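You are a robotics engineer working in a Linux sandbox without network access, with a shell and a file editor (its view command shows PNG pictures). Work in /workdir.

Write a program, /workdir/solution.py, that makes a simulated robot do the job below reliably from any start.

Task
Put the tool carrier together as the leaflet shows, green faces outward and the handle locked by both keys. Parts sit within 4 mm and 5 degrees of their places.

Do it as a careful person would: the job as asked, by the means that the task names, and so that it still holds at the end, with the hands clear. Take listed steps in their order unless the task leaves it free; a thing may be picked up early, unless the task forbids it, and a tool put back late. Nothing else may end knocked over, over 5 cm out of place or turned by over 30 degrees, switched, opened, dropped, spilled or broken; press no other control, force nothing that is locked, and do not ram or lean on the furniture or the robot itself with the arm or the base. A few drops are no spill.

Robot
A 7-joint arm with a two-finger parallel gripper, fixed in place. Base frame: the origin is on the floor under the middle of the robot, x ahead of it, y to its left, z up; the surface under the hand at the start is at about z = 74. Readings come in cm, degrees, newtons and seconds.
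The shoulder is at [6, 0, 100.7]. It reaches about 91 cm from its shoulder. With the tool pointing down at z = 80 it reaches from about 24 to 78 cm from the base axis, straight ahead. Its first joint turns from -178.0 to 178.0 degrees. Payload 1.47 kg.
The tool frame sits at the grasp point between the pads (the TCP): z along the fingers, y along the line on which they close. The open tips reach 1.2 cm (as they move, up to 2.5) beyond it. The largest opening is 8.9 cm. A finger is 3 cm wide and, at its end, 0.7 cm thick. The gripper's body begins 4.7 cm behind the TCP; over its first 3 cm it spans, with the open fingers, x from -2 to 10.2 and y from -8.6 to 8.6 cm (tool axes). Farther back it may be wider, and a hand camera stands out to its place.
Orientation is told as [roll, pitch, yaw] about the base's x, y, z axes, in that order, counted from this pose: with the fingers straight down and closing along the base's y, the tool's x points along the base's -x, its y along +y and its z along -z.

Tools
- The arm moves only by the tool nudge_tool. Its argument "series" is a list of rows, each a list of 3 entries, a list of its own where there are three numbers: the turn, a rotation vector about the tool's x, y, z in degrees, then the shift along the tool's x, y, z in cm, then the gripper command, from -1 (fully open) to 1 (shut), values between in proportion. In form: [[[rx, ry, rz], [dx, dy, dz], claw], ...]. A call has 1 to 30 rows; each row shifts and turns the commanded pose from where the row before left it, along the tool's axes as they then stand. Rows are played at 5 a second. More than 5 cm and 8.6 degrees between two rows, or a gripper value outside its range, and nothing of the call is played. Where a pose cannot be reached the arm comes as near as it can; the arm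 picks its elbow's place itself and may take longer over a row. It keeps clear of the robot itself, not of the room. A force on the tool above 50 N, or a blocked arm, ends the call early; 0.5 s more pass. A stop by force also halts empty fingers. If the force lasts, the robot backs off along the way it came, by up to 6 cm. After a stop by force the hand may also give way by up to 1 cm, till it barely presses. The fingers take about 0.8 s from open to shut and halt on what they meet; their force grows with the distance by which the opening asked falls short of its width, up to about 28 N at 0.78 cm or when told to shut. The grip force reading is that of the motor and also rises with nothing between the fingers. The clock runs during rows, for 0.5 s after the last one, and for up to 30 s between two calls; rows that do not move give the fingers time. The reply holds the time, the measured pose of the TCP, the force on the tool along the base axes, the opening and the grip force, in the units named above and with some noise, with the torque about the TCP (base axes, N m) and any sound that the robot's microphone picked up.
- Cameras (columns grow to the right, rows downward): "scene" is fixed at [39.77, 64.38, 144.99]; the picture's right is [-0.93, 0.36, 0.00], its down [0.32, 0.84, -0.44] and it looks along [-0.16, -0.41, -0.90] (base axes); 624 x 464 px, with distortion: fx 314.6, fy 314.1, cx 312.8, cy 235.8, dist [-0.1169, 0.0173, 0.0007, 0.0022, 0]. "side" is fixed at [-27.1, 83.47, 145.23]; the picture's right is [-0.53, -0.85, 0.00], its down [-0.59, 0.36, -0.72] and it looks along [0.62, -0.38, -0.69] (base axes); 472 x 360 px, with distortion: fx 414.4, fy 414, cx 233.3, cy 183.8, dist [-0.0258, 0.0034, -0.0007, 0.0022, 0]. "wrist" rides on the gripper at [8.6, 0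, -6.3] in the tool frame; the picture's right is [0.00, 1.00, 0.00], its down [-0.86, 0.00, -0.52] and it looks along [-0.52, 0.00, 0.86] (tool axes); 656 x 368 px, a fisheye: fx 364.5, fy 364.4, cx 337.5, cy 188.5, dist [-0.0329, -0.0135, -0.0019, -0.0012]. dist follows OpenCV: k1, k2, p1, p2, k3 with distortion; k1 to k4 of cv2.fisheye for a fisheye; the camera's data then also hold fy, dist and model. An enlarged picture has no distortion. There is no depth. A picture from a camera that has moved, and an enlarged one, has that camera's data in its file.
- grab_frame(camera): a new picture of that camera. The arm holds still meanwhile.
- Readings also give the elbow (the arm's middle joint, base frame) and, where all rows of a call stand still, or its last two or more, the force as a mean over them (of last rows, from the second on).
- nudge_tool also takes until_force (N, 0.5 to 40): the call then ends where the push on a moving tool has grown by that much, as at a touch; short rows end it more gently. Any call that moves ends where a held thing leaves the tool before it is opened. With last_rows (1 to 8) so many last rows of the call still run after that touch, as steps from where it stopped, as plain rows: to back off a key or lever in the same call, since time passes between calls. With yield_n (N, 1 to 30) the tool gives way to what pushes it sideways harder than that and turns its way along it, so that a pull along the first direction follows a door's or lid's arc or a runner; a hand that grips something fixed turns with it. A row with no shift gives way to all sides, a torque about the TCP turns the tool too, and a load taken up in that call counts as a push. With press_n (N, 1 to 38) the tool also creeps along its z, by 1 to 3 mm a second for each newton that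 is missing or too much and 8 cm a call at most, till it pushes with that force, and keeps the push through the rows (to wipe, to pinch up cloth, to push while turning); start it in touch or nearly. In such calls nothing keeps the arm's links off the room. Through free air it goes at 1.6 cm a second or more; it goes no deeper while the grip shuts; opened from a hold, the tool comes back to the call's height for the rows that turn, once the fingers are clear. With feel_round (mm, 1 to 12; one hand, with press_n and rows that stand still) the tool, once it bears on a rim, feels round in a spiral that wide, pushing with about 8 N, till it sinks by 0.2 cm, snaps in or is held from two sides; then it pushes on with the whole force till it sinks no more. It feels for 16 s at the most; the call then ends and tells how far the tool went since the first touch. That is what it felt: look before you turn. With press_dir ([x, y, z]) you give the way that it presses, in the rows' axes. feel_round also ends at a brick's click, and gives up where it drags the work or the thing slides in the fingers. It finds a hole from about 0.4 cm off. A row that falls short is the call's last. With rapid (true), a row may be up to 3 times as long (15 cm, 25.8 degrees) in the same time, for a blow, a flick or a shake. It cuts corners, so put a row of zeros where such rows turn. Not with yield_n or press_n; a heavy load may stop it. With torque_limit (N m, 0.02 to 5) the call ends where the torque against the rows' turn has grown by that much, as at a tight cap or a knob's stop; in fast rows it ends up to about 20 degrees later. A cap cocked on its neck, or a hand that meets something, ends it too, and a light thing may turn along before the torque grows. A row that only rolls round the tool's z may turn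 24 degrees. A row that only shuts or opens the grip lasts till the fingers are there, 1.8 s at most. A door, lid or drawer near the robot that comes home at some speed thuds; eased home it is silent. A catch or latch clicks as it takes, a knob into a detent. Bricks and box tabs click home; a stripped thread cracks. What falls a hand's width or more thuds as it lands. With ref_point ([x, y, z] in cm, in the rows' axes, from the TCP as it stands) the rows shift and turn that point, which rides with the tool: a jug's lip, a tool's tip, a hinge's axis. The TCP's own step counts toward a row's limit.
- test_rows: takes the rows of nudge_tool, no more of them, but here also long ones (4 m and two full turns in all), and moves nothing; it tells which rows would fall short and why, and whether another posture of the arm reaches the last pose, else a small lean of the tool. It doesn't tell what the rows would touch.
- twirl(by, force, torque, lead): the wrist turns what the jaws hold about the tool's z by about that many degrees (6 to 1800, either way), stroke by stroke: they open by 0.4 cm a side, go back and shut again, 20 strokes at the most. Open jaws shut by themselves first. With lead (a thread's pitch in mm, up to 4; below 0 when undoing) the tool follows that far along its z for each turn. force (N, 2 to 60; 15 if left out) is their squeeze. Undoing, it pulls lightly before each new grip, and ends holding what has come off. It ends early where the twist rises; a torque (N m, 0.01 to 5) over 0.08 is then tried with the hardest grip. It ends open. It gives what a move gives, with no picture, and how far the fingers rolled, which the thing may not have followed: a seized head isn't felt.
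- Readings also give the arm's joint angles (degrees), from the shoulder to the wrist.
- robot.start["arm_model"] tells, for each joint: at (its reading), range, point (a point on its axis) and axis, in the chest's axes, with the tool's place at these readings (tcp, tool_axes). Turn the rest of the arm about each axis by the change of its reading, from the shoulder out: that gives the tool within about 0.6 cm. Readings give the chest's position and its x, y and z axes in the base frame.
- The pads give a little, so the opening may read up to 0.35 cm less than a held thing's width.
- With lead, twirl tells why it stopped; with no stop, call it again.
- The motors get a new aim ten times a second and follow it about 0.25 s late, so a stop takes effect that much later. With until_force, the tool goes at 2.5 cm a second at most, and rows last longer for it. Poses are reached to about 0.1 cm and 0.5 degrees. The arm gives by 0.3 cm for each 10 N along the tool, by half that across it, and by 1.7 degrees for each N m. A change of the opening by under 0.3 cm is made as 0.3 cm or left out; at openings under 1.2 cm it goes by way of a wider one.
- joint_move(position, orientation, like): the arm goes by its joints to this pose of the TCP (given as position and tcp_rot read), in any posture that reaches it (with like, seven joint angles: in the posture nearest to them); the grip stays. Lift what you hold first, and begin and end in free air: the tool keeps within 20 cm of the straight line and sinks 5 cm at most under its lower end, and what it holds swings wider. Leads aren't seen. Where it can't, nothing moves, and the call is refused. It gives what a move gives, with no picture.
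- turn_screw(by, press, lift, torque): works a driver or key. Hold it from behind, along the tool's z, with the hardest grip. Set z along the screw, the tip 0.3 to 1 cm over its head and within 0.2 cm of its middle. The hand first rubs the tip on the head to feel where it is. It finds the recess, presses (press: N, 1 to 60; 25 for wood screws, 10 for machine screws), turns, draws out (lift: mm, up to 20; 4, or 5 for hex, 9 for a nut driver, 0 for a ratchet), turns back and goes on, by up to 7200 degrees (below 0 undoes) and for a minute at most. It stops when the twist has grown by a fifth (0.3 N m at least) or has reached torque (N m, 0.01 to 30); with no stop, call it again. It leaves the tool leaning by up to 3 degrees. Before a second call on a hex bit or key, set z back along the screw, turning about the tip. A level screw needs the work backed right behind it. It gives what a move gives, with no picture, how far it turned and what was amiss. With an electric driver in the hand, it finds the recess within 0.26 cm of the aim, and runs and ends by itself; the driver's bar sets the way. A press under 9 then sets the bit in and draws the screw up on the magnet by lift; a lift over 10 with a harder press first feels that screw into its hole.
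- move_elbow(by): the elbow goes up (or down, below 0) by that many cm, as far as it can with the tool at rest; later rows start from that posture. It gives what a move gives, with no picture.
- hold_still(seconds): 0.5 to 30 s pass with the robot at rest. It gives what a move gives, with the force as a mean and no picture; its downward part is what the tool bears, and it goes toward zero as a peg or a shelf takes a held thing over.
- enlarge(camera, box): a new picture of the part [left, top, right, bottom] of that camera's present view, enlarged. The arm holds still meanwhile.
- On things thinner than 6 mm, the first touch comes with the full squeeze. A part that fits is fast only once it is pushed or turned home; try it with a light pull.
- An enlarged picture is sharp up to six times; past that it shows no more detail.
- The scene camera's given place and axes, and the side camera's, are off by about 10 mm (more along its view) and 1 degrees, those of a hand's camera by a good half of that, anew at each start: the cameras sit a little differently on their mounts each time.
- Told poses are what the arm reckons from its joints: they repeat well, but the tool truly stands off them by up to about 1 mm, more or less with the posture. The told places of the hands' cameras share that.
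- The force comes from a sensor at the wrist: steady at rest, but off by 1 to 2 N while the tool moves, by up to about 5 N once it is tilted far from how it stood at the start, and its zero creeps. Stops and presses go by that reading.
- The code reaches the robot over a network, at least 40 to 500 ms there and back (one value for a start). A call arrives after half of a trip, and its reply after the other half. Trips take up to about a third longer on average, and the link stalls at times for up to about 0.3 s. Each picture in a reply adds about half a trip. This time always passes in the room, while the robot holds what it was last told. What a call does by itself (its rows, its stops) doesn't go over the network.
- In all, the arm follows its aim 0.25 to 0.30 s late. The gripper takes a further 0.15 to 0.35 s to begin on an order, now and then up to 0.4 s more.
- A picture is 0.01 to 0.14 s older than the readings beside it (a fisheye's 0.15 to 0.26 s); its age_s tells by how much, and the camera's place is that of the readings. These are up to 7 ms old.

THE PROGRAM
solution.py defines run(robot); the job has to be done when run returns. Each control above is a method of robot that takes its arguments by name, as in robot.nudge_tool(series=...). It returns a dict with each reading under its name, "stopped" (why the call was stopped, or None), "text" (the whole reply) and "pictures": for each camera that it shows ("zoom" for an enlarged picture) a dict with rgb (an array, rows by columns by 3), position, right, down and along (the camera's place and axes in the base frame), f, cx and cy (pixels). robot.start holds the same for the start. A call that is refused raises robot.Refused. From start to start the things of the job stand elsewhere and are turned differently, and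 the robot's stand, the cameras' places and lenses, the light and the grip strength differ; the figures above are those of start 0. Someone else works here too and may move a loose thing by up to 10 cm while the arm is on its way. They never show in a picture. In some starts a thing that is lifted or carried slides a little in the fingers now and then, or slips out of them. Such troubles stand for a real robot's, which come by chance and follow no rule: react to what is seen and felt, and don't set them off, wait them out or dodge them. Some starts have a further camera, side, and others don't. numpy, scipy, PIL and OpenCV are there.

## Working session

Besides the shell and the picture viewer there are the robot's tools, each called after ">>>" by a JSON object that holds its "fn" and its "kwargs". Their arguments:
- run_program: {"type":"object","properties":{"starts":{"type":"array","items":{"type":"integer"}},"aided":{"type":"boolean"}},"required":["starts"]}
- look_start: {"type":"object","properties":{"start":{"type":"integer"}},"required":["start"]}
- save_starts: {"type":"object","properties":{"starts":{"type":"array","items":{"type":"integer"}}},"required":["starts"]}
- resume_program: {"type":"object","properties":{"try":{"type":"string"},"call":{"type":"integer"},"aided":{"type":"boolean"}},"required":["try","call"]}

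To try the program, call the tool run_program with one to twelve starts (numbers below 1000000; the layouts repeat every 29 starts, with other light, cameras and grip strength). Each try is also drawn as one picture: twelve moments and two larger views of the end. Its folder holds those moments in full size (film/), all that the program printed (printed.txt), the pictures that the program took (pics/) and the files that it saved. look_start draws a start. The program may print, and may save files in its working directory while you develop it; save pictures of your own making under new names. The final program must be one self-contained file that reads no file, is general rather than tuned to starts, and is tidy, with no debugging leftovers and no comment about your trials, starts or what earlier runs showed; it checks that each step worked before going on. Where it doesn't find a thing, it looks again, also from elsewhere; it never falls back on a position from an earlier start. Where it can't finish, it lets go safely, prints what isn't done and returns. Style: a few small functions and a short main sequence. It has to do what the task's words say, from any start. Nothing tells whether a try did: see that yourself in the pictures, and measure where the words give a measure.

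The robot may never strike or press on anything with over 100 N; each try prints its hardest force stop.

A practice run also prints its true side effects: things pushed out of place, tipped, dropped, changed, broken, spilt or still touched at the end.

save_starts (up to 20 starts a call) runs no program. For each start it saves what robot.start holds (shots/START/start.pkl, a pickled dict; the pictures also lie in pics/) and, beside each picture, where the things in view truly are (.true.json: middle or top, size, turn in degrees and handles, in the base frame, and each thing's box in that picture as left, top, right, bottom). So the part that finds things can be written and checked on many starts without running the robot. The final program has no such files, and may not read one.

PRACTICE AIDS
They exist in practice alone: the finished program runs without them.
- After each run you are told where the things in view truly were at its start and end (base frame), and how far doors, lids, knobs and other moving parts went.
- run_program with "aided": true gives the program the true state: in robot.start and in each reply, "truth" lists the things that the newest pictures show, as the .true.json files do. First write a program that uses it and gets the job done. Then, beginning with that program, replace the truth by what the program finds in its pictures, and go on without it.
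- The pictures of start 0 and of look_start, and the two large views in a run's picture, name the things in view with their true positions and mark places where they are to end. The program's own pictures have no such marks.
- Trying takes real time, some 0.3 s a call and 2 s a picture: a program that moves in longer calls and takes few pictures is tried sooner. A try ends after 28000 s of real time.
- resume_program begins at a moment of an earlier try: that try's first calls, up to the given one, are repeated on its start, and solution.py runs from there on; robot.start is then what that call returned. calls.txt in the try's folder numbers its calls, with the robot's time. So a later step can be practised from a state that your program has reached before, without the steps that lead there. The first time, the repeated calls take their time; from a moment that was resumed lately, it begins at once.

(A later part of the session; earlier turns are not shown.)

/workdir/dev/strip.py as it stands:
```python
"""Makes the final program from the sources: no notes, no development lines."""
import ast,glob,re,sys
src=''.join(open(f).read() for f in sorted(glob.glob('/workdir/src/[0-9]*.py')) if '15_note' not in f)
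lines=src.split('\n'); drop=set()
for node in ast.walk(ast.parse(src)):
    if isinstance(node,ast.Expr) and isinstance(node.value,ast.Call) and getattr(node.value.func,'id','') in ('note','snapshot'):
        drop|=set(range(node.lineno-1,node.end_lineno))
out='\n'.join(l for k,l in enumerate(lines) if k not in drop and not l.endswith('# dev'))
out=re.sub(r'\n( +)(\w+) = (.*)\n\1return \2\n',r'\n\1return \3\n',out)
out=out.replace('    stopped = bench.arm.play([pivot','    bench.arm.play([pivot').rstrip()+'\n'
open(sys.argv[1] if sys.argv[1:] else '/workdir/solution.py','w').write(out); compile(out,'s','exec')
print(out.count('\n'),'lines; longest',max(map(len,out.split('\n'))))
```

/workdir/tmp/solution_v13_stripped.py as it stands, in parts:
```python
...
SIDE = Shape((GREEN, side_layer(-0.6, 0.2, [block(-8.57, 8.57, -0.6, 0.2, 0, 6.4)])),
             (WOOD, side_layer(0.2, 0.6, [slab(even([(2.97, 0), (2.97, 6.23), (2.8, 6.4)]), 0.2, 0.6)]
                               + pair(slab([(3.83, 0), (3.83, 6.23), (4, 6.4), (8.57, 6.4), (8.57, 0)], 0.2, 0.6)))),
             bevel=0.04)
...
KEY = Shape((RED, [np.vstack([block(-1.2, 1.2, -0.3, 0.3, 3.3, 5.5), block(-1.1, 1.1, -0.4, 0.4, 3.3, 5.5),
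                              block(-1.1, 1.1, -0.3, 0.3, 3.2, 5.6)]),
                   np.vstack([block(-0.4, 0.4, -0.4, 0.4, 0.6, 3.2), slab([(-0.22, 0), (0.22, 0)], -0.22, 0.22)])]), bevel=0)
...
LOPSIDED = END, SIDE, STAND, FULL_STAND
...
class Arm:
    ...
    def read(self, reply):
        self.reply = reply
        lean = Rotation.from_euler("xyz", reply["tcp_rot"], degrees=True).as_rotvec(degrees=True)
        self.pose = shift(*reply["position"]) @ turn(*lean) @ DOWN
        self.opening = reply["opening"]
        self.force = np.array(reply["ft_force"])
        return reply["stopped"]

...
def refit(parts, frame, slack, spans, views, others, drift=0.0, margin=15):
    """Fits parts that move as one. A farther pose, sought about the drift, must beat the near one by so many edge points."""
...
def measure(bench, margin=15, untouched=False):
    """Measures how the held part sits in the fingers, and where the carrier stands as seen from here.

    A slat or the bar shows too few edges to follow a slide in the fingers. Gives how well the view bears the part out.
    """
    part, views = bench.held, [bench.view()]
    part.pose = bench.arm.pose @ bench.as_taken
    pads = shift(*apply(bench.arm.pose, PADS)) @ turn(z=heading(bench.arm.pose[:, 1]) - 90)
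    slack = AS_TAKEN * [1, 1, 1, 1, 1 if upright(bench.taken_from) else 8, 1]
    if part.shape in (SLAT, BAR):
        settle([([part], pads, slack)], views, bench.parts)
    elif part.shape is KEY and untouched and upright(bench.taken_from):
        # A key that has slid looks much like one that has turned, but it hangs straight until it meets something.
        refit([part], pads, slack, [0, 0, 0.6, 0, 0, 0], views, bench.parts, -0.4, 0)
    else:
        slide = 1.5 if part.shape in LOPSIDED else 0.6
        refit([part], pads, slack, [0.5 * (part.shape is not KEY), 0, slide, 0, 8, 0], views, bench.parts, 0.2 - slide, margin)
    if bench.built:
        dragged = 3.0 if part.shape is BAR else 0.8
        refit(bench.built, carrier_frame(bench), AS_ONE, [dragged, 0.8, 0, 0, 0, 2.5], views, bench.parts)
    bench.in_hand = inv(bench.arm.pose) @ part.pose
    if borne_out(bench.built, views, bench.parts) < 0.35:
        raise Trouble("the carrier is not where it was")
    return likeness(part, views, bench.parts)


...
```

```bash
cd /workdir; python3 - <<'E'
p='src/60_work.py'
s=open(p).read()
old="""        slide = 1.5 if part.shape in LOPSIDED else 0.6
        refit([part], pads, slack, [0.5 * (part.shape is not KEY)"""
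new="""        slide = 1.5 if part.shape in LOPSIDED else 0.6
        if part.shape is SIDE:
            # Near the fingers, a long board that has slid looks much like one that has tilted.
            refit([part], pads, slack, [0, 0, slide, 0, 0, 0], views, bench.parts, 0.2 - slide, 5)
        refit([part], pads, slack, [0.5 * (part.shape is not KEY)"""
assert s.count(old)==1
open(p,'w').write(s.replace(old,new))
E
grep -n "^LOPSIDED" -r src; grep -n "def refit" -A32 src/*.py | cut -c1-200; python3 dev/strip.py; diff tmp/solution_v13_stripped.py solution.py; cp solution.py tmp/solution_v14_stripped.py; python3 -c "import solution"
```

```text
src/20_shapes.py:126:LOPSIDED = END, SIDE, STAND, FULL_STAND
src/40_see.py:202:def refit(parts, frame, slack, spans, views, others, drift=0.0, margin=15):
src/40_see.py-203-    """Fits parts that move as one. A farther pose, sought about the drift, must beat the near one by so many edge points."""
src/40_see.py-204-    moved = [part.at(shift(z=drift) @ part.pose) for part in parts]
src/40_see.py-205-    scene = [part for part in others if part not in parts] + moved
src/40_see.py-206-    for share in (1, 0.3):
src/40_see.py-207-        snap(moved, frame, np.multiply(spans, share), views, scene)
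src/40_see.py-208-    settle([(moved, frame, np.maximum(slack, np.divide(spans, 3)))], views, scene, (0.18, 0.12, 0.12))
src/40_see.py-209-    settle([(parts, frame, slack)], views, others)
src/40_see.py-210-    here, there = evidence(parts, views, others), evidence(moved, views, scene)
src/40_see.py-211-    alike = {p for p in here.keys() & there.keys() if abs((here[p][0] - there[p][0]) @ here[p][1]) < 2}
src/40_see.py-212-    (near, a), (far, b) = (np.sum([rows[p][2:] for p in rows.keys() - alike] + [[4, 8]], 0) for rows in (here, there))
src/40_see.py-213-    note("   refit", parts[0].name, near, a, far, b, untwist(inv(frame) @ moved[0].pose @ inv(parts[0].pose) @ frame), "TAKEN" * int((far / b - near / a) * min(a, b) > margin))
src/40_see.py-214-    if (far / b - near / a) * min(a, b) > margin:
src/40_see.py-215-        for part, copy in zip(parts, moved):
src/40_see.py-216-            part.pose = copy.pose
src/40_see.py-217-
src/40_see.py-218-
src/40_see.py-219-def edge_share(part, views, others):
src/40_see.py-220-    """From 0 to 1: how well the pictures show the part's edges."""
src/40_see.py-221-    edges = traces(part, views, others, 0.2)
src/40_see.py-222-    return sum(t.hits().sum() for t in edges) / (30 + sum((0.4 + 0.6 * t.rim).sum() for t in edges))
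src/40_see.py-223-
src/40_see.py-224-
src/40_see.py-225-def likeness(part, views, others):
src/40_see.py-226-    """The same for its edges and, where there is no glare, its colours."""
src/40_see.py-227-    points, normals = apply(part.pose, part.shape.skin[:, 0]), part.shape.skin[:, 1] @ part.pose[:3, :3].T
src/40_see.py-228-    right, total = 0, 0.5
src/40_see.py-229-    for view in views:
src/40_see.py-230-        shown = view.unhidden(points, [part] + [p for p in others if p is not part])
src/40_see.py-231-        pixels = view.pixels(points[shown])
src/40_see.py-232-        colours = view.colours_at(pixels)[np.arange(shown.sum()), part.shape.skin_colours[shown]]
src/40_see.py-233-        squarely = (normals[shown] * unit(view.pose[:3, 3] - points[shown])).sum(1) ** 2
src/40_see.py-234-        right += squarely @ np.maximum(colours, 0.7 * (sample(view.smooth, pixels).max(1) > 14.5))
2068 lines; longest 131
1586a1587,1589
>         if part.shape is SIDE:
>             # Near the fingers, a long board that has slid looks much like one that has tilted.
>             refit([part], pads, slack, [0, 0, slide, 0, 0, 0], views, bench.parts, 0.2 - slide, 5)
```

>>> {"fn": "run_program", "kwargs": {"starts": [93,94,95,96,97]}}

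```text
start 93: the program ran to its end; ended at 1566 s after 657 calls; force stops 0; side effects: none; picture: runs/067_start93/film.png
truly, at the start (base frame, cm): carrier end middle [54.9, 24.6, 81.5], turned -120.0 degrees; carrier end middle [56.5, -11.9, 81.5], turned -178.0 degrees; floor slat middle [59.7, 10.0, 74.7], turned -34.0 degrees; floor slat middle [42.2, -16.1, 74.7], turned -178.0 degrees; floor slat middle [39.1, -28.6, 74.7], turned -3.0 degrees; carrier side middle [55.5, 32.5, 77.2], turned -6.0 degrees; carrier divider middle [37.3, 17.6, 76.4], turned -7.0 degrees; handle key middle [36.3, 8.9, 77.3], turned -7.0 degrees; carrier side middle [43.1, 39.8, 77.2], turned -172.0 degrees; carrier divider middle [42.1, 17.1, 76.4], turned -7.0 degrees; handle key middle [41.0, 8.3, 77.3], turned -7.0 degrees; bit holder middle [39.3, -6.3, 74.8], turned 174.0 degrees; handle bar middle [53.1, 47.1, 75.1], turned -6.0 degrees; slotted stand middle [39.4, 15.0, 74.9], turned -97.0 degrees
truly, at the end (base frame, cm): carrier end middle [55.8, 10.8, 81.5], turned -89.0 degrees; carrier end middle [56.2, -6.4, 81.5], turned 91.0 degrees; floor slat middle [59.1, 2.3, 75.9], turned -88.0 degrees; floor slat middle [56.0, 2.2, 75.9], turned 92.0 degrees; floor slat middle [53.0, 2.1, 75.9], turned -88.0 degrees; carrier side middle [50.8, 2.1, 77.2], turned -89.0 degrees; carrier divider middle [56.1, -1.2, 78.5], turned -89.0 degrees; handle key middle [55.8, 12.6, 87.5], turned -89.0 degrees; carrier side middle [61.2, 2.3, 77.2], turned 91.0 degrees; carrier divider middle [55.9, 5.6, 78.5], turned 91.0 degrees; handle key middle [56.2, -8.4, 87.5], turned -89.0 degrees; bit holder middle [56.0, 2.2, 80.0], turned 92.0 degrees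; handle bar middle [56.0, 2.1, 86.8], turned -89.0 degrees; slotted stand middle [39.4, 15.0, 74.9], turned -97.0 degrees; carrier leaflet middle [83.7, 17.4, 87.3], turned -86.0 degrees; soccer ball middle [75.9, -28.1, 84.2], turned -65.0 degrees
truly, parts that move: third grey pliers jaw turns from 0 (shut) to 28 (open) degrees: 13.1 at the start, 13.1 to 13.1 on the way, 13.1 at the end
Step 3: the slat slipped out of the fingers.
Step 7: the side slipped out of the fingers.
Step 7: the side is not where it was.
The tool carrier is together and its handle is locked.

start 94: the program ran to its end; ended at 1017 s after 457 calls; force stops 0; side effects: none; picture: runs/067_start94/film.png
truly, at the start (base frame, cm): carrier end middle [38.1, 54.9, 81.5], turned -28.0 degrees; carrier end middle [59.5, 35.2, 81.5], turned -142.0 degrees; floor slat middle [43.6, 27.1, 74.7], turned 40.0 degrees; floor slat middle [52.4, 24.6, 74.7], turned 40.0 degrees; floor slat middle [56.6, 13.5, 74.7], turned 36.0 degrees; carrier side middle [18.7, 59.4, 77.2], turned 49.0 degrees; carrier divider middle [19.6, 45.6, 76.4], turned 31.0 degrees; handle key middle [24.2, 38.1, 77.3], turned 31.0 degrees; carrier side middle [13.2, 62.6, 77.2], turned -130.0 degrees; carrier divider middle [23.7, 48.1, 76.4], turned 31.0 degrees; handle key middle [28.3, 40.5, 77.3], turned 31.0 degrees; bit holder middle [42.1, 43.8, 74.8], turned 133.0 degrees; handle bar middle [7.0, 66.3, 75.1], turned -137.0 degrees; walnut rail middle [64.5, 8.6, 74.9], turned 44.0 degrees
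truly, at the end (base frame, cm): carrier end middle [49.2, 20.7, 81.5], turned 136.0 degrees; carrier end middle [36.9, 32.8, 81.5], turned -44.0 degrees; floor slat middle [43.0, 26.7, 75.9], turned -44.0 degrees; floor slat middle [40.9, 24.6, 75.9], turned -44.0 degrees; floor slat middle [45.1, 28.9, 75.9], turned 136.0 degrees; carrier side middle [39.4, 23.0, 77.2], turned -45.0 degrees; carrier divider middle [40.6, 29.1, 78.5], turned 135.0 degrees; handle key middle [50.6, 19.3, 87.5], turned 136.0 degrees; carrier side middle [46.7, 30.4, 77.2], turned 135.0 degrees; carrier divider middle [45.5, 24.3, 78.5], turned 135.0 degrees; handle key middle [35.6, 34.0, 87.5], turned -45.0 degrees; bit holder middle [43.0, 26.7, 80.0], turned -45.0 degrees; handle bar middle [43.1, 26.7, 86.8], turned 135.0 degrees; walnut rail middle [64.5, 8.6, 74.9], turned 44.0 degrees; slotted stand middle [22.9, 44.8, 74.9], turned -59.0 degrees; walnut rail middle [70.2, 3.0, 74.9], turned 46.0 degrees
truly, parts that move: third grey pliers jaw turns from 0 (shut) to 28 (open) degrees: 13.1 at the start, 13.1 to 13.1 on the way, 13.1 at the end
The tool carrier is together and its handle is locked.

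start 95: the program ran to its end; ended at 1082 s after 442 calls; force stops 0; side effects: none; picture: runs/067_start95/film.png
truly, at the start (base frame, cm): carrier end middle [31.3, 64.5, 81.5], turned -76.0 degrees; carrier end middle [59.7, 35.5, 81.5], turned -102.0 degrees; floor slat middle [40.4, 44.9, 74.7], turned 114.0 degrees; floor slat middle [45.7, 28.3, 74.7], turned -114.0 degrees; floor slat middle [49.8, 17.0, 74.7], turned 42.0 degrees; carrier side middle [21.7, 67.5, 77.2], turned 44.0 degrees; carrier divider middle [21.6, 41.5, 76.4], turned 52.0 degrees; handle key middle [28.5, 36.0, 77.3], turned 52.0 degrees; carrier side middle [14.8, 70.4, 77.2], turned -123.0 degrees; carrier divider middle [24.5, 45.2, 76.4], turned 52.0 degrees; handle key middle [31.5, 39.8, 77.3], turned 52.0 degrees; bit holder middle [49.7, 49.8, 74.8], turned -37.0 degrees; handle bar middle [10.0, 76.6, 75.1], turned 41.0 degrees; slotted stand middle [24.9, 41.9, 74.9], turned -38.0 degrees
truly, at the end (base frame, cm): carrier end middle [52.1, 17.7, 81.5], turned 140.0 degrees; carrier end middle [38.8, 28.6, 81.5], turned -40.0 degrees; floor slat middle [47.4, 25.5, 75.9], turned -39.0 degrees; floor slat middle [45.5, 23.2, 75.9], turned -39.0 degrees; floor slat middle [43.6, 20.9, 75.9], turned 141.0 degrees; carrier side middle [48.8, 27.2, 77.2], turned 140.0 degrees; carrier divider middle [42.9, 25.3, 78.5], turned 140.0 degrees; handle key middle [53.5, 16.4, 87.5], turned 140.0 degrees; carrier side middle [42.1, 19.1, 77.2], turned -40.0 degrees; carrier divider middle [48.1, 21.0, 78.5], turned -39.0 degrees; handle key middle [37.5, 29.8, 87.5], turned -39.0 degrees; bit holder middle [45.5, 23.1, 80.0], turned -40.0 degrees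; handle bar middle [45.5, 23.1, 86.8], turned -40.0 degrees; walnut rail middle [61.0, 12.1, 74.9], turned 44.0 degrees; walnut rail middle [66.6, 6.5, 74.9], turned 46.0 degrees; slotted stand middle [24.8, 41.7, 74.9], turned -37.0 degrees
truly, parts that move: third grey pliers jaw turns from 0 (shut) to 28 (open) degrees: 13.1 at the start, 13.1 to 13.1 on the way, 13.1 at the end
The tool carrier is together and its handle is locked.

start 96: the program ran to its end; ended at 1409 s after 616 calls; force stops 0; side effects: none; picture: runs/067_start96/film.png
truly, at the start (base frame, cm): carrier end middle [29.1, 58.2, 81.5], turned -24.0 degrees; carrier end middle [61.9, 29.8, 81.5], turned -119.0 degrees; floor slat middle [37.8, 47.4, 74.7], turned 36.0 degrees; floor slat middle [44.3, 23.3, 74.7], turned 3.0 degrees; floor slat middle [55.5, 13.8, 74.7], turned 80.0 degrees; carrier side middle [18.7, 59.3, 77.2], turned 38.0 degrees; carrier divider middle [19.5, 40.5, 76.4], turned 51.0 degrees; handle key middle [26.3, 34.9, 77.3], turned 51.0 degrees; carrier side middle [19.6, 70.5, 77.2], turned -125.0 degrees; carrier divider middle [22.5, 44.2, 76.4], turned 51.0 degrees; handle key middle [29.3, 38.6, 77.3], turned 51.0 degrees; bit holder middle [40.1, 36.7, 74.8], turned -163.0 degrees; handle bar middle [6.9, 66.9, 75.1], turned 42.0 degrees
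truly, at the end (base frame, cm): carrier end middle [55.3, 11.5, 81.5], turned 131.0 degrees; carrier end middle [43.9, 24.5, 81.5], turned -49.0 degrees; floor slat middle [49.7, 18.0, 75.9], turned 131.0 degrees; floor slat middle [47.4, 16.1, 75.9], turned 131.0 degrees; floor slat middle [51.9, 20.0, 75.9], turned -49.0 degrees; carrier side middle [45.7, 14.5, 77.2], turned -49.0 degrees; carrier divider middle [51.8, 15.4, 78.5], turned -49.0 degrees; handle key middle [56.5, 10.1, 87.5], turned 131.0 degrees; carrier side middle [53.5, 21.4, 77.2], turned 131.0 degrees; carrier divider middle [47.3, 20.5, 78.5], turned 131.0 degrees; handle key middle [42.7, 25.8, 87.5], turned -49.0 degrees; bit holder middle [49.6, 18.0, 80.0], turned -49.0 degrees; handle bar middle [49.6, 18.0, 86.8], turned -49.0 degrees; walnut rail middle [64.5, 8.6, 74.9], turned 44.0 degrees; walnut rail middle [70.2, 3.0, 74.9], turned 46.0 degrees; walnut rail middle [81.4, 14.3, 74.9], turned -44.0 degrees
Step 1: the slat is not where it was.
Step 4: the slat does not sit in its place.
Step 4: the slat is not where it was.
The tool carrier is together and its handle is locked.

start 97: the program ran to its end; ended at 1516 s after 596 calls; force stops 0; side effects: none; picture: runs/067_start97/film.png
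truly, at the start (base frame, cm): carrier end middle [55.3, 20.0, 81.5], turned -84.0 degrees; carrier end middle [55.5, -21.9, 81.5], turned -164.0 degrees; floor slat middle [56.5, 3.5, 74.7], turned 18.0 degrees; floor slat middle [42.2, -17.0, 74.7], turned -22.0 degrees; floor slat middle [38.6, -31.5, 74.7], turned 172.0 degrees; carrier side middle [48.8, 28.5, 77.2], turned -7.0 degrees; carrier divider middle [33.4, 9.0, 76.4], turned 24.0 degrees; handle key middle [36.9, 0.9, 77.3], turned 24.0 degrees; carrier side middle [46.7, 33.5, 77.2], turned -180.0 degrees; carrier divider middle [37.8, 10.9, 76.4], turned 24.0 degrees; handle key middle [41.3, 2.9, 77.3], turned 24.0 degrees; bit holder middle [59.2, -5.5, 74.8], turned -27.0 degrees; handle bar middle [59.9, 39.6, 75.1], turned 12.0 degrees; slotted stand middle [36.6, 7.7, 74.9], turned -66.0 degrees
truly, at the end (base frame, cm): carrier end middle [41.9, -27.0, 81.5], turned 44.0 degrees; carrier end middle [54.3, -15.1, 81.5], turned -136.0 degrees; floor slat middle [46.1, -19.0, 75.9], turned 44.0 degrees; floor slat middle [50.3, -23.3, 75.9], turned 44.0 degrees; floor slat middle [48.2, -21.1, 75.9], turned -136.0 degrees; carrier side middle [51.7, -24.8, 77.2], turned 44.0 degrees; carrier divider middle [50.6, -18.7, 78.5], turned 44.0 degrees; handle key middle [40.6, -28.3, 87.5], turned -136.0 degrees; carrier side middle [44.4, -17.3, 77.2], turned -136.0 degrees; carrier divider middle [45.7, -23.4, 78.5], turned -136.0 degrees; handle key middle [55.7, -13.8, 87.5], turned -136.0 degrees; bit holder middle [48.2, -21.0, 80.0], turned -136.0 degrees; handle bar middle [48.1, -21.0, 86.8], turned 44.0 degrees; walnut rail middle [41.7, -39.5, 74.9], turned -1.0 degrees; soccer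 ball middle [73.1, -34.1, 84.2], turned -84.0 degrees; walnut rail middle [41.7, -47.5, 74.9], turned 1.0 degrees
truly, parts that move: third grey pliers jaw turns from 0 (shut) to 28 (open) degrees: 13.1 at the start, 13.1 to 13.1 on the way, 13.1 at the end
Step 6: the side slipped out of the fingers.
Step 6: the side slipped out of the fingers.
The tool carrier is together and its handle is locked.
```

```bash
cd /workdir; cat tmp/final_check.py
```

```text
import numpy as np
# order: end,end,slat x3,side,div,key,side,div,key,holder,bar  (x,y,z,turn)
T={
78:[(61.4,35.0,81.5,-84),(63.1,17.9,81.5,96),(62.3,26.4,75.9,95),(59.3,26.2,75.9,95),(65.3,26.7,75.9,-85),(67.4,26.9,77.2,96),(62.6,23.1,78.5,96),(63.2,16.0,87.5,-84),(57.0,25.9,77.2,-84),(61.9,29.8,78.5,96),(61.3,36.9,87.5,-85),(62.2,26.4,80,96),(62.2,26.5,86.8,95)],
79:[(45.1,-0.3,81.5,-94),(44.1,-17.5,81.5,87),(44.7,-9.0,75.9,86),(41.7,-8.7,75.9,86),(47.7,-9.1,75.9,-94),(49.9,-9.2,77.2,86),(44.5,-12.3,78.5,87),(44.0,-19.4,87.5,-93),(39.4,-8.6,77.2,-94),(44.8,-5.5,78.5,87),(45.3,1.5,87.5,-93),(44.6,-8.9,80,-92),(44.7,-8.9,86.8,87)],
80:[(50.7,31.8,81.5,-89),(50.9,14.6,81.5,91),(47.7,23.1,75.9,91),(53.9,23.2,75.9,91),(50.8,23.2,75.9,-89),(56.0,23.3,77.2,91),(50.9,19.8,78.5,-89),(50.7,33.6,87.5,-89),(45.6,23.1,77.2,-89),(50.8,26.6,78.5,91),(50.9,12.7,87.5,91),(50.9,23.2,80,91),(50.8,23.2,86.8,-90)],
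81:[(44.3,28.2,81.5,126),(34.1,42.1,81.5,-54),(39.3,35.2,75.9,126),(41.7,37.0,75.9,-54),(36.9,33.5,75.9,-54),(43.4,38.3,77.2,126),(41.2,32.5,78.5,127),(45.5,26.7,87.5,-54),(35.0,32.1,77.2,-54),(37.2,37.9,78.5,126),(33.1,43.6,87.5,-54),(39.2,35.2,80,126),(39.2,35.2,86.8,-54)],
82:[(28.4,56.2,81.5,-50),(39.2,42.8,81.5,130),(36.1,51.5,75.9,-51),(31.5,47.5,75.9,129),(33.8,49.5,75.9,-51),(29.8,46.1,77.2,-51),(31.6,52.1,78.5,130),(40.3,41.3,87.5,-50),(37.8,52.9,77.2,129),(35.9,46.8,78.5,-50),(27.2,57.6,87.5,-51),(33.7,49.5,80,129),(33.8,49.5,86.8,129)],
83:[(47.2,22.2,81.5,-52),(57.9,8.6,81.5,128),(54.9,17.3,75.9,128),(50.2,13.6,75.9,-52),(52.5,15.4,75.9,128),(48.4,12.2,77.2,-52),(50.4,18.0,78.5,128),(59.0,7.2,87.5,128),(56.6,18.6,77.2,128),(54.7,12.7,78.5,-52),(46.1,23.7,87.5,-52),(52.5,15.4,80,129),(52.6,15.4,86.8,-52)],
84:[(31.2,50.8,81.5,-35),(45.4,41.0,81.5,145),(38.4,45.9,75.9,-35),(36.6,43.5,75.9,145),(40.1,48.4,75.9,145),(41.3,50.2,77.2,145),(41.1,43.9,78.5,145),(46.9,39.9,87.5,-35),(35.3,41.6,77.2,-35),(35.5,47.9,78.5,145),(29.7,51.8,87.5,-35),(38.3,45.9,80,-36),(38.3,45.9,86.8,145)],
85:[(32.3,54.9,81.5,-53),(42.6,41.1,81.5,127),(35.0,46.1,75.9,-53),(37.4,47.9,75.9,127),(39.8,49.7,75.9,127),(33.2,44.9,77.2,-53),(39.4,45.3,78.5,127),(31.1,56.3,87.5,-53),(41.6,51.1,77.2,127),(35.4,50.7,78.5,127),(43.7,39.5,87.5,-53),(37.4,48.0,80,126),(37.4,47.9,86.8,127)],
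86:[(59.4,23.2,81.5,131),(47.8,36.0,81.5,-49),(53.7,29.7,75.9,132),(55.9,31.6,75.9,-48),(51.4,27.7,75.9,132),(57.6,33.0,77.2,132),(51.4,32.1,78.5,131),(60.6,21.8,87.5,132),(49.7,26.1,77.2,-48),(56.0,27.0,78.5,131),(46.7,37.3,87.5,-48),(53.7,29.5,80,-48),(53.6,29.5,86.8,132)],
87:[(57.9,13.5,81.5,133),(46.0,26.0,81.5,-47),(49.9,17.7,75.9,133),(54.3,21.8,75.9,134),(52.1,19.8,75.9,-47),(48.1,16.2,77.2,-46),(49.6,22.2,78.5,-47),(59.2,12.2,87.5,133),(55.8,23.3,77.2,134),(54.3,17.3,78.5,133),(44.7,27.3,87.5,-47),(51.9,19.7,80,-46),(52.0,19.7,86.8,-46)]}
names='end end slat slat slat side div key side div key holder bar'.split()
nom={'end':[(8.6,0),(-8.6,0)],'slat':[(0,0),(0,3),(0,-3)],'side':[(0,5.2),(0,-5.2)],'div':[(3.4,0),(-3.4,0)],'key':[(10.45,0),(-10.45,0)],'holder':[(0,0)],'bar':[(0,0)]}
for s,P in T.items():
    P=np.array(P,float); c=(P[0,:2]+P[1,:2])/2; u=P[1,:2]-P[0,:2]; u/=np.linalg.norm(u); v=np.array([-u[1],u[0]])
    a=np.degrees(np.arctan2(u[1],u[0])); worst=0;wa=0;sides=[];ends=[]
    for n,p in zip(names,P):
        q=np.array([(p[:2]-c)@u,(p[:2]-c)@v])
        worst=max(worst,min(np.linalg.norm(q-np.array(m)) for m in nom[n]))
        wa=max(wa,abs((p[3]-a+90)%180-90))
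        d=np.array([np.cos(np.radians(p[3])),np.sin(np.radians(p[3]))])
        if n=='side': sides.append(int(np.sign(np.array([-d[1],d[0]])@(p[:2]-c))))
        if n=='end': ends.append(int(np.sign(d@(c-p[:2]))))
    print(s,'worst %.1f mm %.1f deg'%(worst*10,wa),'sides',sides,'ends',ends)
```

View /workdir/runs/067_start96/film.png

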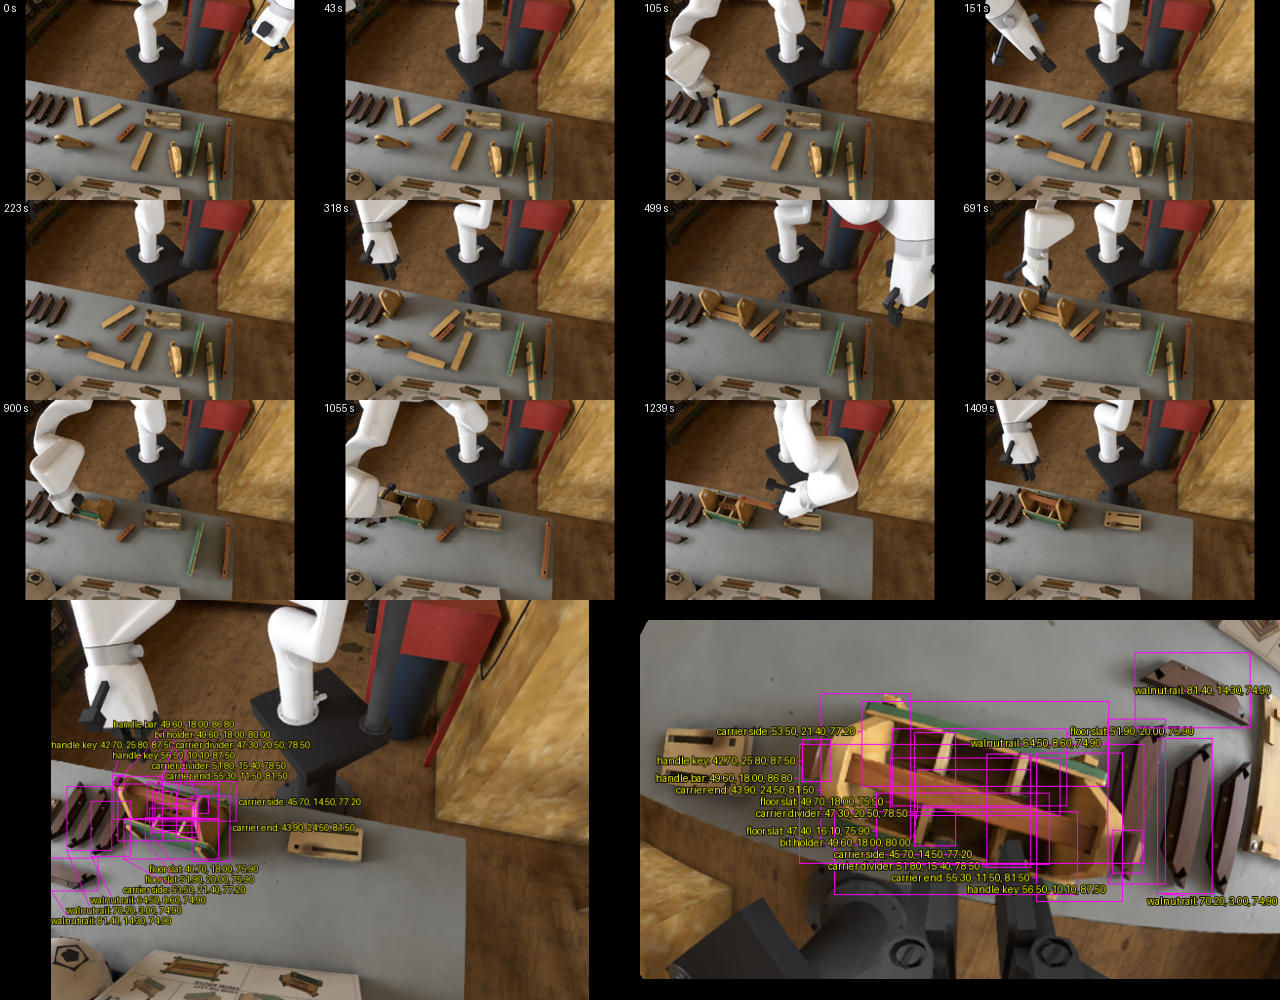

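```bash
cd /workdir; python3 - <<'E'
s=open('tmp/final_check.py').read()
i=s.index('T={'); j=s.index("names=")
new='''T={
93:[(55.8,10.8,81.5,-89),(56.2,-6.4,81.5,91),(59.1,2.3,75.9,-88),(56.0,2.2,75.9,92),(53.0,2.1,75.9,-88),(50.8,2.1,77.2,-89),(56.1,-1.2,78.5,-89),(55.8,12.6,87.5,-89),(61.2,2.3,77.2,91),(55.9,5.6,78.5,91),(56.2,-8.4,87.5,-89),(56.0,2.2,80,92),(56.0,2.1,86.8,-89)],
94:[(49.2,20.7,81.5,136),(36.9,32.8,81.5,-44),(43.0,26.7,75.9,-44),(40.9,24.6,75.9,-44),(45.1,28.9,75.9,136),(39.4,23.0,77.2,-45),(40.6,29.1,78.5,135),(50.6,19.3,87.5,136),(46.7,30.4,77.2,135),(45.5,24.3,78.5,135),(35.6,34.0,87.5,-45),(43.0,26.7,80,-45),(43.1,26.7,86.8,135)],
95:[(52.1,17.7,81.5,140),(38.8,28.6,81.5,-40),(47.4,25.5,75.9,-39),(45.5,23.2,75.9,-39),(43.6,20.9,75.9,141),(48.8,27.2,77.2,140),(42.9,25.3,78.5,140),(53.5,16.4,87.5,140),(42.1,19.1,77.2,-40),(48.1,21.0,78.5,-39),(37.5,29.8,87.5,-39),(45.5,23.1,80,-40),(45.5,23.1,86.8,-40)],
96:[(55.3,11.5,81.5,131),(43.9,24.5,81.5,-49),(49.7,18.0,75.9,131),(47.4,16.1,75.9,131),(51.9,20.0,75.9,-49),(45.7,14.5,77.2,-49),(51.8,15.4,78.5,-49),(56.5,10.1,87.5,131),(53.5,21.4,77.2,131),(47.3,20.5,78.5,131),(42.7,25.8,87.5,-49),(49.6,18.0,80,-49),(49.6,18.0,86.8,-49)],
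97:[(41.9,-27.0,81.5,44),(54.3,-15.1,81.5,-136),(46.1,-19.0,75.9,44),(50.3,-23.3,75.9,44),(48.2,-21.1,75.9,-136),(51.7,-24.8,77.2,44),(50.6,-18.7,78.5,44),(40.6,-28.3,87.5,-136),(44.4,-17.3,77.2,-136),(45.7,-23.4,78.5,-136),(55.7,-13.8,87.5,-136),(48.2,-21.0,80,-136),(48.1,-21.0,86.8,44)],
}
'''
open('tmp/final_check2.py','w').write(s[:i]+new+s[j:])
E
python3 tmp/final_check.py | head -2; python3 tmp/final_check2.py; cmp solution.py tmp/solution_v14_stripped.py && echo same
```

```text
78 worst 1.0 mm 0.7 deg sides [-1, -1] ends [1, 1]
79 worst 1.4 mm 1.3 deg sides [-1, -1] ends [1, 1]
93 worst 1.6 mm 0.7 deg sides [-1, -1] ends [1, 1]
94 worst 1.6 mm 0.5 deg sides [-1, -1] ends [1, 1]
95 worst 1.3 mm 0.7 deg sides [-1, -1] ends [1, 1]
96 worst 1.0 mm 0.2 deg sides [-1, -1] ends [1, 1]
97 worst 1.5 mm 0.2 deg sides [-1, -1] ends [1, 1]
same
```

>>> {"fn": "run_program", "kwargs": {"starts": [98,99,100,101,102]}}

```text
start 98: the program ran to its end; ended at 1134 s after 476 calls; force stops 0; side effects: none; picture: runs/068_start98/film.png
truly, at the start (base frame, cm): carrier end middle [31.9, 58.0, 81.5], turned -42.0 degrees; carrier end middle [57.8, 36.0, 81.5], turned -139.0 degrees; floor slat middle [36.2, 44.1, 74.7], turned 126.0 degrees; floor slat middle [47.3, 27.0, 74.7], turned 64.0 degrees; floor slat middle [56.7, 49.0, 74.7], turned -60.0 degrees; carrier side middle [18.1, 60.1, 77.2], turned 52.0 degrees; carrier divider middle [18.7, 42.0, 76.4], turned 56.0 degrees; handle key middle [25.9, 37.0, 77.3], turned 56.0 degrees; carrier side middle [19.9, 72.5, 77.2], turned -133.0 degrees; carrier divider middle [21.4, 45.9, 76.4], turned 56.0 degrees; handle key middle [28.6, 40.9, 77.3], turned 56.0 degrees; bit holder middle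 [41.5, 53.0, 74.8], turned 142.0 degrees; handle bar middle [4.5, 68.7, 75.1], turned 43.0 degrees; walnut rail middle [61.0, 12.1, 74.9], turned 44.0 degrees
truly, at the end (base frame, cm): carrier end middle [53.8, 18.2, 81.5], turned 130.0 degrees; carrier end middle [42.7, 31.4, 81.5], turned -50.0 degrees; floor slat middle [45.9, 23.0, 75.9], turned -50.0 degrees; floor slat middle [50.5, 26.9, 75.9], turned 130.0 degrees; floor slat middle [48.2, 24.9, 75.9], turned -50.0 degrees; carrier side middle [52.2, 28.2, 77.2], turned 130.0 degrees; carrier divider middle [50.4, 22.2, 78.5], turned 130.0 degrees; handle key middle [41.4, 32.8, 87.5], turned -50.0 degrees; carrier side middle [44.2, 21.5, 77.2], turned -50.0 degrees; carrier divider middle [46.0, 27.4, 78.5], turned 130.0 degrees; handle key middle [55.0, 16.8, 87.5], turned 130.0 degrees; bit holder middle [48.2, 24.8, 80.0], turned 130.0 degrees; handle bar middle [48.2, 24.8, 86.8], turned -50.0 degrees; walnut rail middle [61.0, 12.1, 74.9], turned 44.0 degrees; walnut rail middle [66.6, 6.5, 74.9], turned 46.0 degrees; walnut rail middle [77.9, 17.8, 74.9], turned -44.0 degrees
Step 5: the slat is not where it was.
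The tool carrier is together and its handle is locked.

start 99: the program ran to its end; ended at 1102 s after 479 calls; force stops 0; side effects: none; picture: runs/068_start99/film.png
truly, at the start (base frame, cm): carrier end middle [32.0, 56.3, 81.5], turned -41.0 degrees; carrier end middle [63.8, 29.9, 81.5], turned -132.0 degrees; floor slat middle [47.0, 23.3, 74.7], turned -139.0 degrees; floor slat middle [40.1, 48.9, 74.7], turned 5.0 degrees; floor slat middle [54.4, 17.6, 74.7], turned 41.0 degrees; carrier side middle [23.9, 63.1, 77.2], turned 46.0 degrees; carrier divider middle [27.5, 37.7, 76.4], turned 49.0 degrees; handle key middle [34.1, 31.9, 77.3], turned 49.0 degrees; carrier side middle [17.7, 65.5, 77.2], turned -129.0 degrees; carrier divider middle [30.7, 41.3, 76.4], turned 49.0 degrees; handle key middle [37.3, 35.5, 77.3], turned 49.0 degrees; bit holder middle [56.0, 10.6, 74.8], turned -146.0 degrees; handle bar middle [14.4, 70.5, 75.1], turned 48.0 degrees; slotted stand middle [30.9, 37.9, 74.9], turned -41.0 degrees
truly, at the end (base frame, cm): carrier end middle [50.4, 42.1, 81.5], turned 131.0 degrees; carrier end middle [39.0, 55.1, 81.5], turned -49.0 degrees; floor slat middle [44.7, 48.6, 75.9], turned -48.0 degrees; floor slat middle [42.5, 46.6, 75.9], turned -48.0 degrees; floor slat middle [47.0, 50.6, 75.9], turned -48.0 degrees; carrier side middle [48.6, 52.1, 77.2], turned 131.0 degrees; carrier divider middle [46.9, 46.1, 78.5], turned 131.0 degrees; handle key middle [51.7, 40.7, 87.5], turned -49.0 degrees; carrier side middle [40.8, 45.2, 77.2], turned -49.0 degrees; carrier divider middle [42.4, 51.2, 78.5], turned 131.0 degrees; handle key middle [37.8, 56.5, 87.5], turned -49.0 degrees; bit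 holder middle [44.7, 48.7, 80.0], turned -49.0 degrees; handle bar middle [44.7, 48.6, 86.8], turned 131.0 degrees; slotted stand middle [30.9, 38.0, 74.9], turned -41.0 degrees; carrier leaflet middle [58.9, 70.7, 87.3], turned -47.0 degrees; soccer ball middle [77.8, 34.2, 84.2], turned -53.0 degrees
Step 5: the slat is not where it was.
The tool carrier is together and its handle is locked.

start 100: the program ran to its end; ended at 1148 s after 496 calls; force stops 0; side effects: none; picture: runs/068_start100/film.png
truly, at the start (base frame, cm): carrier end middle [54.1, 18.9, 81.5], turned -101.0 degrees; carrier end middle [58.7, -17.8, 81.5], turned -165.0 degrees; floor slat middle [39.9, -7.1, 74.7], turned -6.0 degrees; floor slat middle [41.6, -19.7, 74.7], turned -128.0 degrees; floor slat middle [58.0, 5.9, 74.7], turned 51.0 degrees; carrier side middle [48.5, 24.8, 77.2], turned 1.0 degrees; carrier divider middle [37.2, 16.0, 76.4], turned 2.0 degrees; handle key middle [37.6, 7.2, 77.3], turned 2.0 degrees; carrier side middle [54.8, 35.1, 77.2], turned -166.0 degrees; carrier divider middle [42.0, 16.2, 76.4], turned 2.0 degrees; handle key middle [42.4, 7.4, 77.3], turned 2.0 degrees; bit holder middle [35.3, 0.8, 74.8], turned 178.0 degrees; handle bar middle [50.3, 46.7, 75.1], turned 1.0 degrees; walnut rail middle [41.7, -34.5, 74.9], turned -1.0 degrees; walnut rail middle [41.7, -42.5, 74.9], turned 1.0 degrees; soccer ball middle [73.5, -27.3, 84.2], turned -85.0 degrees
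truly, at the end (base frame, cm): carrier end middle [50.1, -8.0, 81.5], turned -132.0 degrees; carrier end middle [38.7, -20.9, 81.5], turned 48.0 degrees; floor slat middle [46.7, -16.6, 75.9], turned -131.0 degrees; floor slat middle [44.5, -14.5, 75.9], turned 49.0 degrees; floor slat middle [42.2, -12.5, 75.9], turned -131.0 degrees; carrier side middle [40.5, -11.0, 77.2], turned -131.0 degrees; carrier divider middle [46.7, -11.9, 78.5], turned 48.0 degrees; handle key middle [37.5, -22.3, 87.5], turned -132.0 degrees; carrier side middle [48.3, -17.9, 77.2], turned 49.0 degrees; carrier divider middle [42.2, -17.0, 78.5], turned -132.0 degrees; handle key middle [51.3, -6.6, 87.5], turned -131.0 degrees; bit holder middle [44.5, -14.5, 80.0], turned -131.0 degrees; handle bar middle [44.4, -14.5, 86.8], turned 49.0 degrees; walnut rail middle [41.7, -34.5, 74.9], turned -1.0 degrees; walnut rail middle [41.7, -42.5, 74.9], turned 1.0 degrees; soccer ball middle [73.5, -27.3, 84.2], turned -85.0 degrees
truly, parts that move: third grey pliers jaw turns from 0 (shut) to 28 (open) degrees: 13.1 at the start, 13.1 to 13.1 on the way, 13.1 at the end
The tool carrier is together and its handle is locked.

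start 101: the program ran to its end; ended at 1045 s after 437 calls; force stops 0; side effects: none; picture: runs/068_start101/film.png
truly, at the start (base frame, cm): carrier end middle [38.7, 56.7, 81.5], turned -65.0 degrees; carrier end middle [65.0, 24.8, 81.5], turned -132.0 degrees; floor slat middle [57.2, 9.8, 74.7], turned 70.0 degrees; floor slat middle [56.3, 37.2, 74.7], turned 42.0 degrees; floor slat middle [49.5, 18.6, 74.7], turned 65.0 degrees; carrier side middle [25.2, 57.8, 77.2], turned 53.0 degrees; carrier divider middle [33.5, 30.3, 76.4], turned 74.0 degrees; handle key middle [42.0, 27.9, 77.3], turned 74.0 degrees; carrier side middle [21.9, 63.2, 77.2], turned -126.0 degrees; carrier divider middle [34.8, 34.9, 76.4], turned 74.0 degrees; handle key middle [43.3, 32.6, 77.3], turned 74.0 degrees; bit holder middle [49.4, 53.3, 74.8], turned 21.0 degrees; handle bar middle [16.9, 66.1, 75.1], turned 43.0 degrees
truly, at the end (base frame, cm): carrier end middle [47.9, 44.9, 81.5], turned 155.0 degrees; carrier end middle [32.2, 52.1, 81.5], turned -25.0 degrees; floor slat middle [41.3, 51.3, 75.9], turned -25.0 degrees; floor slat middle [38.8, 45.9, 75.9], turned 155.0 degrees; floor slat middle [40.0, 48.6, 75.9], turned -25.0 degrees; carrier side middle [37.8, 43.7, 77.2], turned -25.0 degrees; carrier divider middle [37.0, 49.9, 78.5], turned 155.0 degrees; handle key middle [49.6, 44.2, 87.5], turned 155.0 degrees; carrier side middle [42.2, 53.2, 77.2], turned 155.0 degrees; carrier divider middle [43.1, 47.1, 78.5], turned 155.0 degrees; handle key middle [30.6, 52.9, 87.5], turned -24.0 degrees; bit holder middle [40.0, 48.5, 80.0], turned 155.0 degrees; handle bar middle [40.1, 48.6, 86.8], turned -25.0 degrees; slotted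 stand middle [36.5, 32.0, 74.9], turned -16.0 degrees; carrier leaflet middle [65.4, 63.7, 87.3], turned -46.0 degrees
truly, parts that move: third grey pliers jaw turns from 0 (shut) to 28 (open) degrees: 13.1 at the start, 13.1 to 13.1 on the way, 13.1 at the end
The tool carrier is together and its handle is locked.

start 102: the program ran to its end; ended at 1410 s after 614 calls; force stops 0; side effects: none; picture: runs/068_start102/film.png
truly, at the start (base frame, cm): carrier end middle [39.1, 55.7, 81.5], turned -30.0 degrees; carrier end middle [66.2, 33.4, 81.5], turned -163.0 degrees; floor slat middle [50.3, 33.2, 74.7], turned -48.0 degrees; floor slat middle [56.4, 22.3, 74.7], turned 46.0 degrees; floor slat middle [61.4, 13.1, 74.7], turned 28.0 degrees; carrier side middle [30.7, 58.7, 77.2], turned 44.0 degrees; carrier divider middle [33.2, 34.2, 76.4], turned 48.0 degrees; handle key middle [39.8, 28.4, 77.3], turned 48.0 degrees; carrier side middle [28.3, 66.8, 77.2], turned -124.0 degrees; carrier divider middle [36.4, 37.8, 76.4], turned 48.0 degrees; handle key middle [43.0, 32.0, 77.3], turned 48.0 degrees; bit holder middle [51.9, 51.0, 74.8], turned -8.0 degrees; handle bar middle [20.2, 73.5, 75.1], turned 52.0 degrees; slotted stand middle [36.6, 34.4, 74.9], turned -42.0 degrees; walnut rail middle [71.6, 8.6, 74.9], turned 44.0 degrees
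truly, at the end (base frame, cm): carrier end middle [40.6, 52.8, 81.5], turned -32.0 degrees; carrier end middle [55.1, 43.5, 81.5], turned 148.0 degrees; floor slat middle [49.4, 50.6, 75.9], turned -32.0 degrees; floor slat middle [46.2, 45.5, 75.9], turned -32.0 degrees; floor slat middle [47.8, 48.1, 75.9], turned -32.0 degrees; carrier side middle [45.0, 43.7, 77.2], turned -32.0 degrees; carrier divider middle [50.7, 46.4, 78.5], turned 148.0 degrees; handle key middle [39.0, 53.8, 87.5], turned -32.0 degrees; carrier side middle [50.6, 52.6, 77.2], turned 148.0 degrees; carrier divider middle [45.0, 50.0, 78.5], turned 148.0 degrees; handle key middle [56.7, 42.6, 87.5], turned -33.0 degrees; bit holder middle [47.9, 48.2, 80.0], turned 148.0 degrees; handle bar middle [47.9, 48.2, 86.8], turned -32.0 degrees; slotted stand middle [36.6, 34.4, 74.9], turned -42.0 degrees; carrier leaflet middle [59.9, 73.8, 87.3], turned -58.0 degrees
Step 2: the end slipped out of the fingers.
Step 13: the key slipped out of the fingers.
The tool carrier is together and its handle is locked.
```

```bash
cd /workdir; python3 - <<'E'
s=open('tmp/final_check.py').read()
i=s.index('T={'); j=s.index("names=")
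new='''T={
98:[(53.8,18.2,81.5,130),(42.7,31.4,81.5,-50),(45.9,23.0,75.9,-50),(50.5,26.9,75.9,130),(48.2,24.9,75.9,-50),(52.2,28.2,77.2,130),(50.4,22.2,78.5,130),(41.4,32.8,87.5,-50),(44.2,21.5,77.2,-50),(46.0,27.4,78.5,130),(55.0,16.8,87.5,130),(48.2,24.8,80,130),(48.2,24.8,86.8,-50)],
99:[(50.4,42.1,81.5,131),(39.0,55.1,81.5,-49),(44.7,48.6,75.9,-48),(42.5,46.6,75.9,-48),(47.0,50.6,75.9,-48),(48.6,52.1,77.2,131),(46.9,46.1,78.5,131),(51.7,40.7,87.5,-49),(40.8,45.2,77.2,-49),(42.4,51.2,78.5,131),(37.8,56.5,87.5,-49),(44.7,48.7,80,-49),(44.7,48.6,86.8,131)],
100:[(50.1,-8.0,81.5,-132),(38.7,-20.9,81.5,48),(46.7,-16.6,75.9,-131),(44.5,-14.5,75.9,49),(42.2,-12.5,75.9,-131),(40.5,-11.0,77.2,-131),(46.7,-11.9,78.5,48),(37.5,-22.3,87.5,-132),(48.3,-17.9,77.2,49),(42.2,-17.0,78.5,-132),(51.3,-6.6,87.5,-131),(44.5,-14.5,80,-131),(44.4,-14.5,86.8,49)],
101:[(47.9,44.9,81.5,155),(32.2,52.1,81.5,-25),(41.3,51.3,75.9,-25),(38.8,45.9,75.9,155),(40.0,48.6,75.9,-25),(37.8,43.7,77.2,-25),(37.0,49.9,78.5,155),(49.6,44.2,87.5,155),(42.2,53.2,77.2,155),(43.1,47.1,78.5,155),(30.6,52.9,87.5,-24),(40.0,48.5,80,155),(40.1,48.6,86.8,-25)],
102:[(40.6,52.8,81.5,-32),(55.1,43.5,81.5,148),(49.4,50.6,75.9,-32),(46.2,45.5,75.9,-32),(47.8,48.1,75.9,-32),(45.0,43.7,77.2,-32),(50.7,46.4,78.5,148),(39.0,53.8,87.5,-32),(50.6,52.6,77.2,148),(45.0,50.0,78.5,148),(56.7,42.6,87.5,-33),(47.9,48.2,80,148),(47.9,48.2,86.8,-32)],
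}
'''
open('tmp/final_check3.py','w').write(s[:i]+new+s[j:])
E
python3 tmp/final_check3.py; cmp solution.py tmp/solution_v14_stripped.py && echo same
echo "--- leftovers?"; grep -nE "open\(|pickle|truth|note\(|snapshot|# dev|imwrite|\.save|os\.|sys\.|trial|start [0-9]" solution.py | head; echo "--- prints"; grep -n "print(" solution.py; python3 -m pyflakes solution.py 2>&1 | head; sed -n 1,30p solution.py; tail -60 solution.py
```

```text
98 worst 1.8 mm 0.1 deg sides [-1, -1] ends [1, 1]
99 worst 1.2 mm 0.8 deg sides [-1, -1] ends [1, 1]
100 worst 1.7 mm 0.5 deg sides [-1, -1] ends [1, 1]
101 worst 1.3 mm 0.6 deg sides [-1, -1] ends [1, 1]
102 worst 1.3 mm 0.7 deg sides [-1, -1] ends [1, 1]
same
--- leftovers?
--- prints
2059:            print(f"Step {len(bench.built) + 1}: {trouble}.")
2068:    print("Not done: " + ", ".join(left) if left else "The tool carrier is together and its handle is locked.")
python3.13: No module named pyflakes
"""Puts the wooden tool carrier together in the order of its leaflet.

Lengths are in cm, angles in degrees, and a pose is a 4 x 4 matrix in the base frame.
"""
from collections import namedtuple
from contextlib import suppress
from functools import lru_cache
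from itertools import combinations, permutations, product

import cv2
import numpy as np
from scipy import fft, ndimage
from scipy.optimize import least_squares
from scipy.spatial import ConvexHull, cKDTree
from scipy.spatial.transform import Rotation

inv, norm = np.linalg.inv, np.linalg.norm

TABLE = 74.0
SHOULDER = np.array([6.0, 0.0, 100.7])
FULL_OPEN = 8.88
DOWN = np.diag([-1.0, 1.0, -1.0, 1.0])
CAMERA = np.array([[0, -0.8561, -0.5168, 8.635], [1, 0, 0, 0], [0, -0.5168, 0.8561, -6.32], [0, 0, 0, 1]])


class Trouble(Exception):
    """A step did not work."""


# ---------------------------------------------------------------- poses
               for cost, grip, width in standing_grips(BAR, None) if grip[0, 3] * out > 0]
    return min(options, key=lambda option: option.cost)


def thread_bar(bench, step):
    """Feeds the bar into the first end until it balances there, then takes it by its tail and feeds it home."""
    bar = bench.loose("handle bar")[0]
    if abs(bar.middle()[2] - seat(bench, step)[2, 3] - 1.1) > 0.8 or not upright(bar.pose):
        fetch(bench, [bar], seat(bench, step))
        start = seat(bench, step) @ bench.grip.flip @ shift(np.sign(bench.grip.pose[0, 3]) * SLIDE)
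        bench.travel(start @ inv(bench.in_hand))
        feed_bar(bench, MOUTHS[0], (21.3, 15.0, BALANCE))
        let_go(bench, 2)
    take(bench, bar, tail_grip(bench, bar))
    feed_bar(bench, MOUTHS[1], (4.7, 2.7, 1.3, 0.0))
    bench.built.append(bar)
    let_go(bench, 3)


def do_step(bench, step):
    """Does one step of the leaflet and checks it."""
    name = STEPS[step][0]
    if len(bench.loose(name)) < 1 + (step == 0):
        raise Trouble(f"the {name} was not found")
    if step > 1:
        clear_site(bench, name)
    if step == 2:
        true_end(bench, ROOM, 0.2)
    if step == 5:
        true_end(bench, 0.0, 0.13)
    if name == "side":
        push_slat(bench, np.sign(STEPS[step][1][1, 3]))
    {"end": stand_end, "handle bar": thread_bar}.get(name, drop_in)(bench, step)
    inspect(bench)


# How often one step may go wrong before the job is given up.
PATIENCE = 6


def assemble(bench):
    """Goes through the leaflet; whatever goes wrong, it frees the hand, takes stock anew and carries on."""
    setbacks = np.zeros(len(STEPS) + 1, int)
    while setbacks.max() < PATIENCE:
        try:
            take_stock(bench, setbacks.sum())
            while len(bench.built) < len(STEPS):
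                do_step(bench, len(bench.built))
            return
        except Exception as trouble:
            print(f"Step {len(bench.built) + 1}: {trouble}.")
            setbacks[len(bench.built)] += 1
            free_hand(bench)


def run(robot):
    bench = Bench(robot)
    assemble(bench)
    left = [name for name, _ in STEPS[len(bench.built):]]
    print("Not done: " + ", ".join(left) if left else "The tool carrier is together and its handle is locked.")
```

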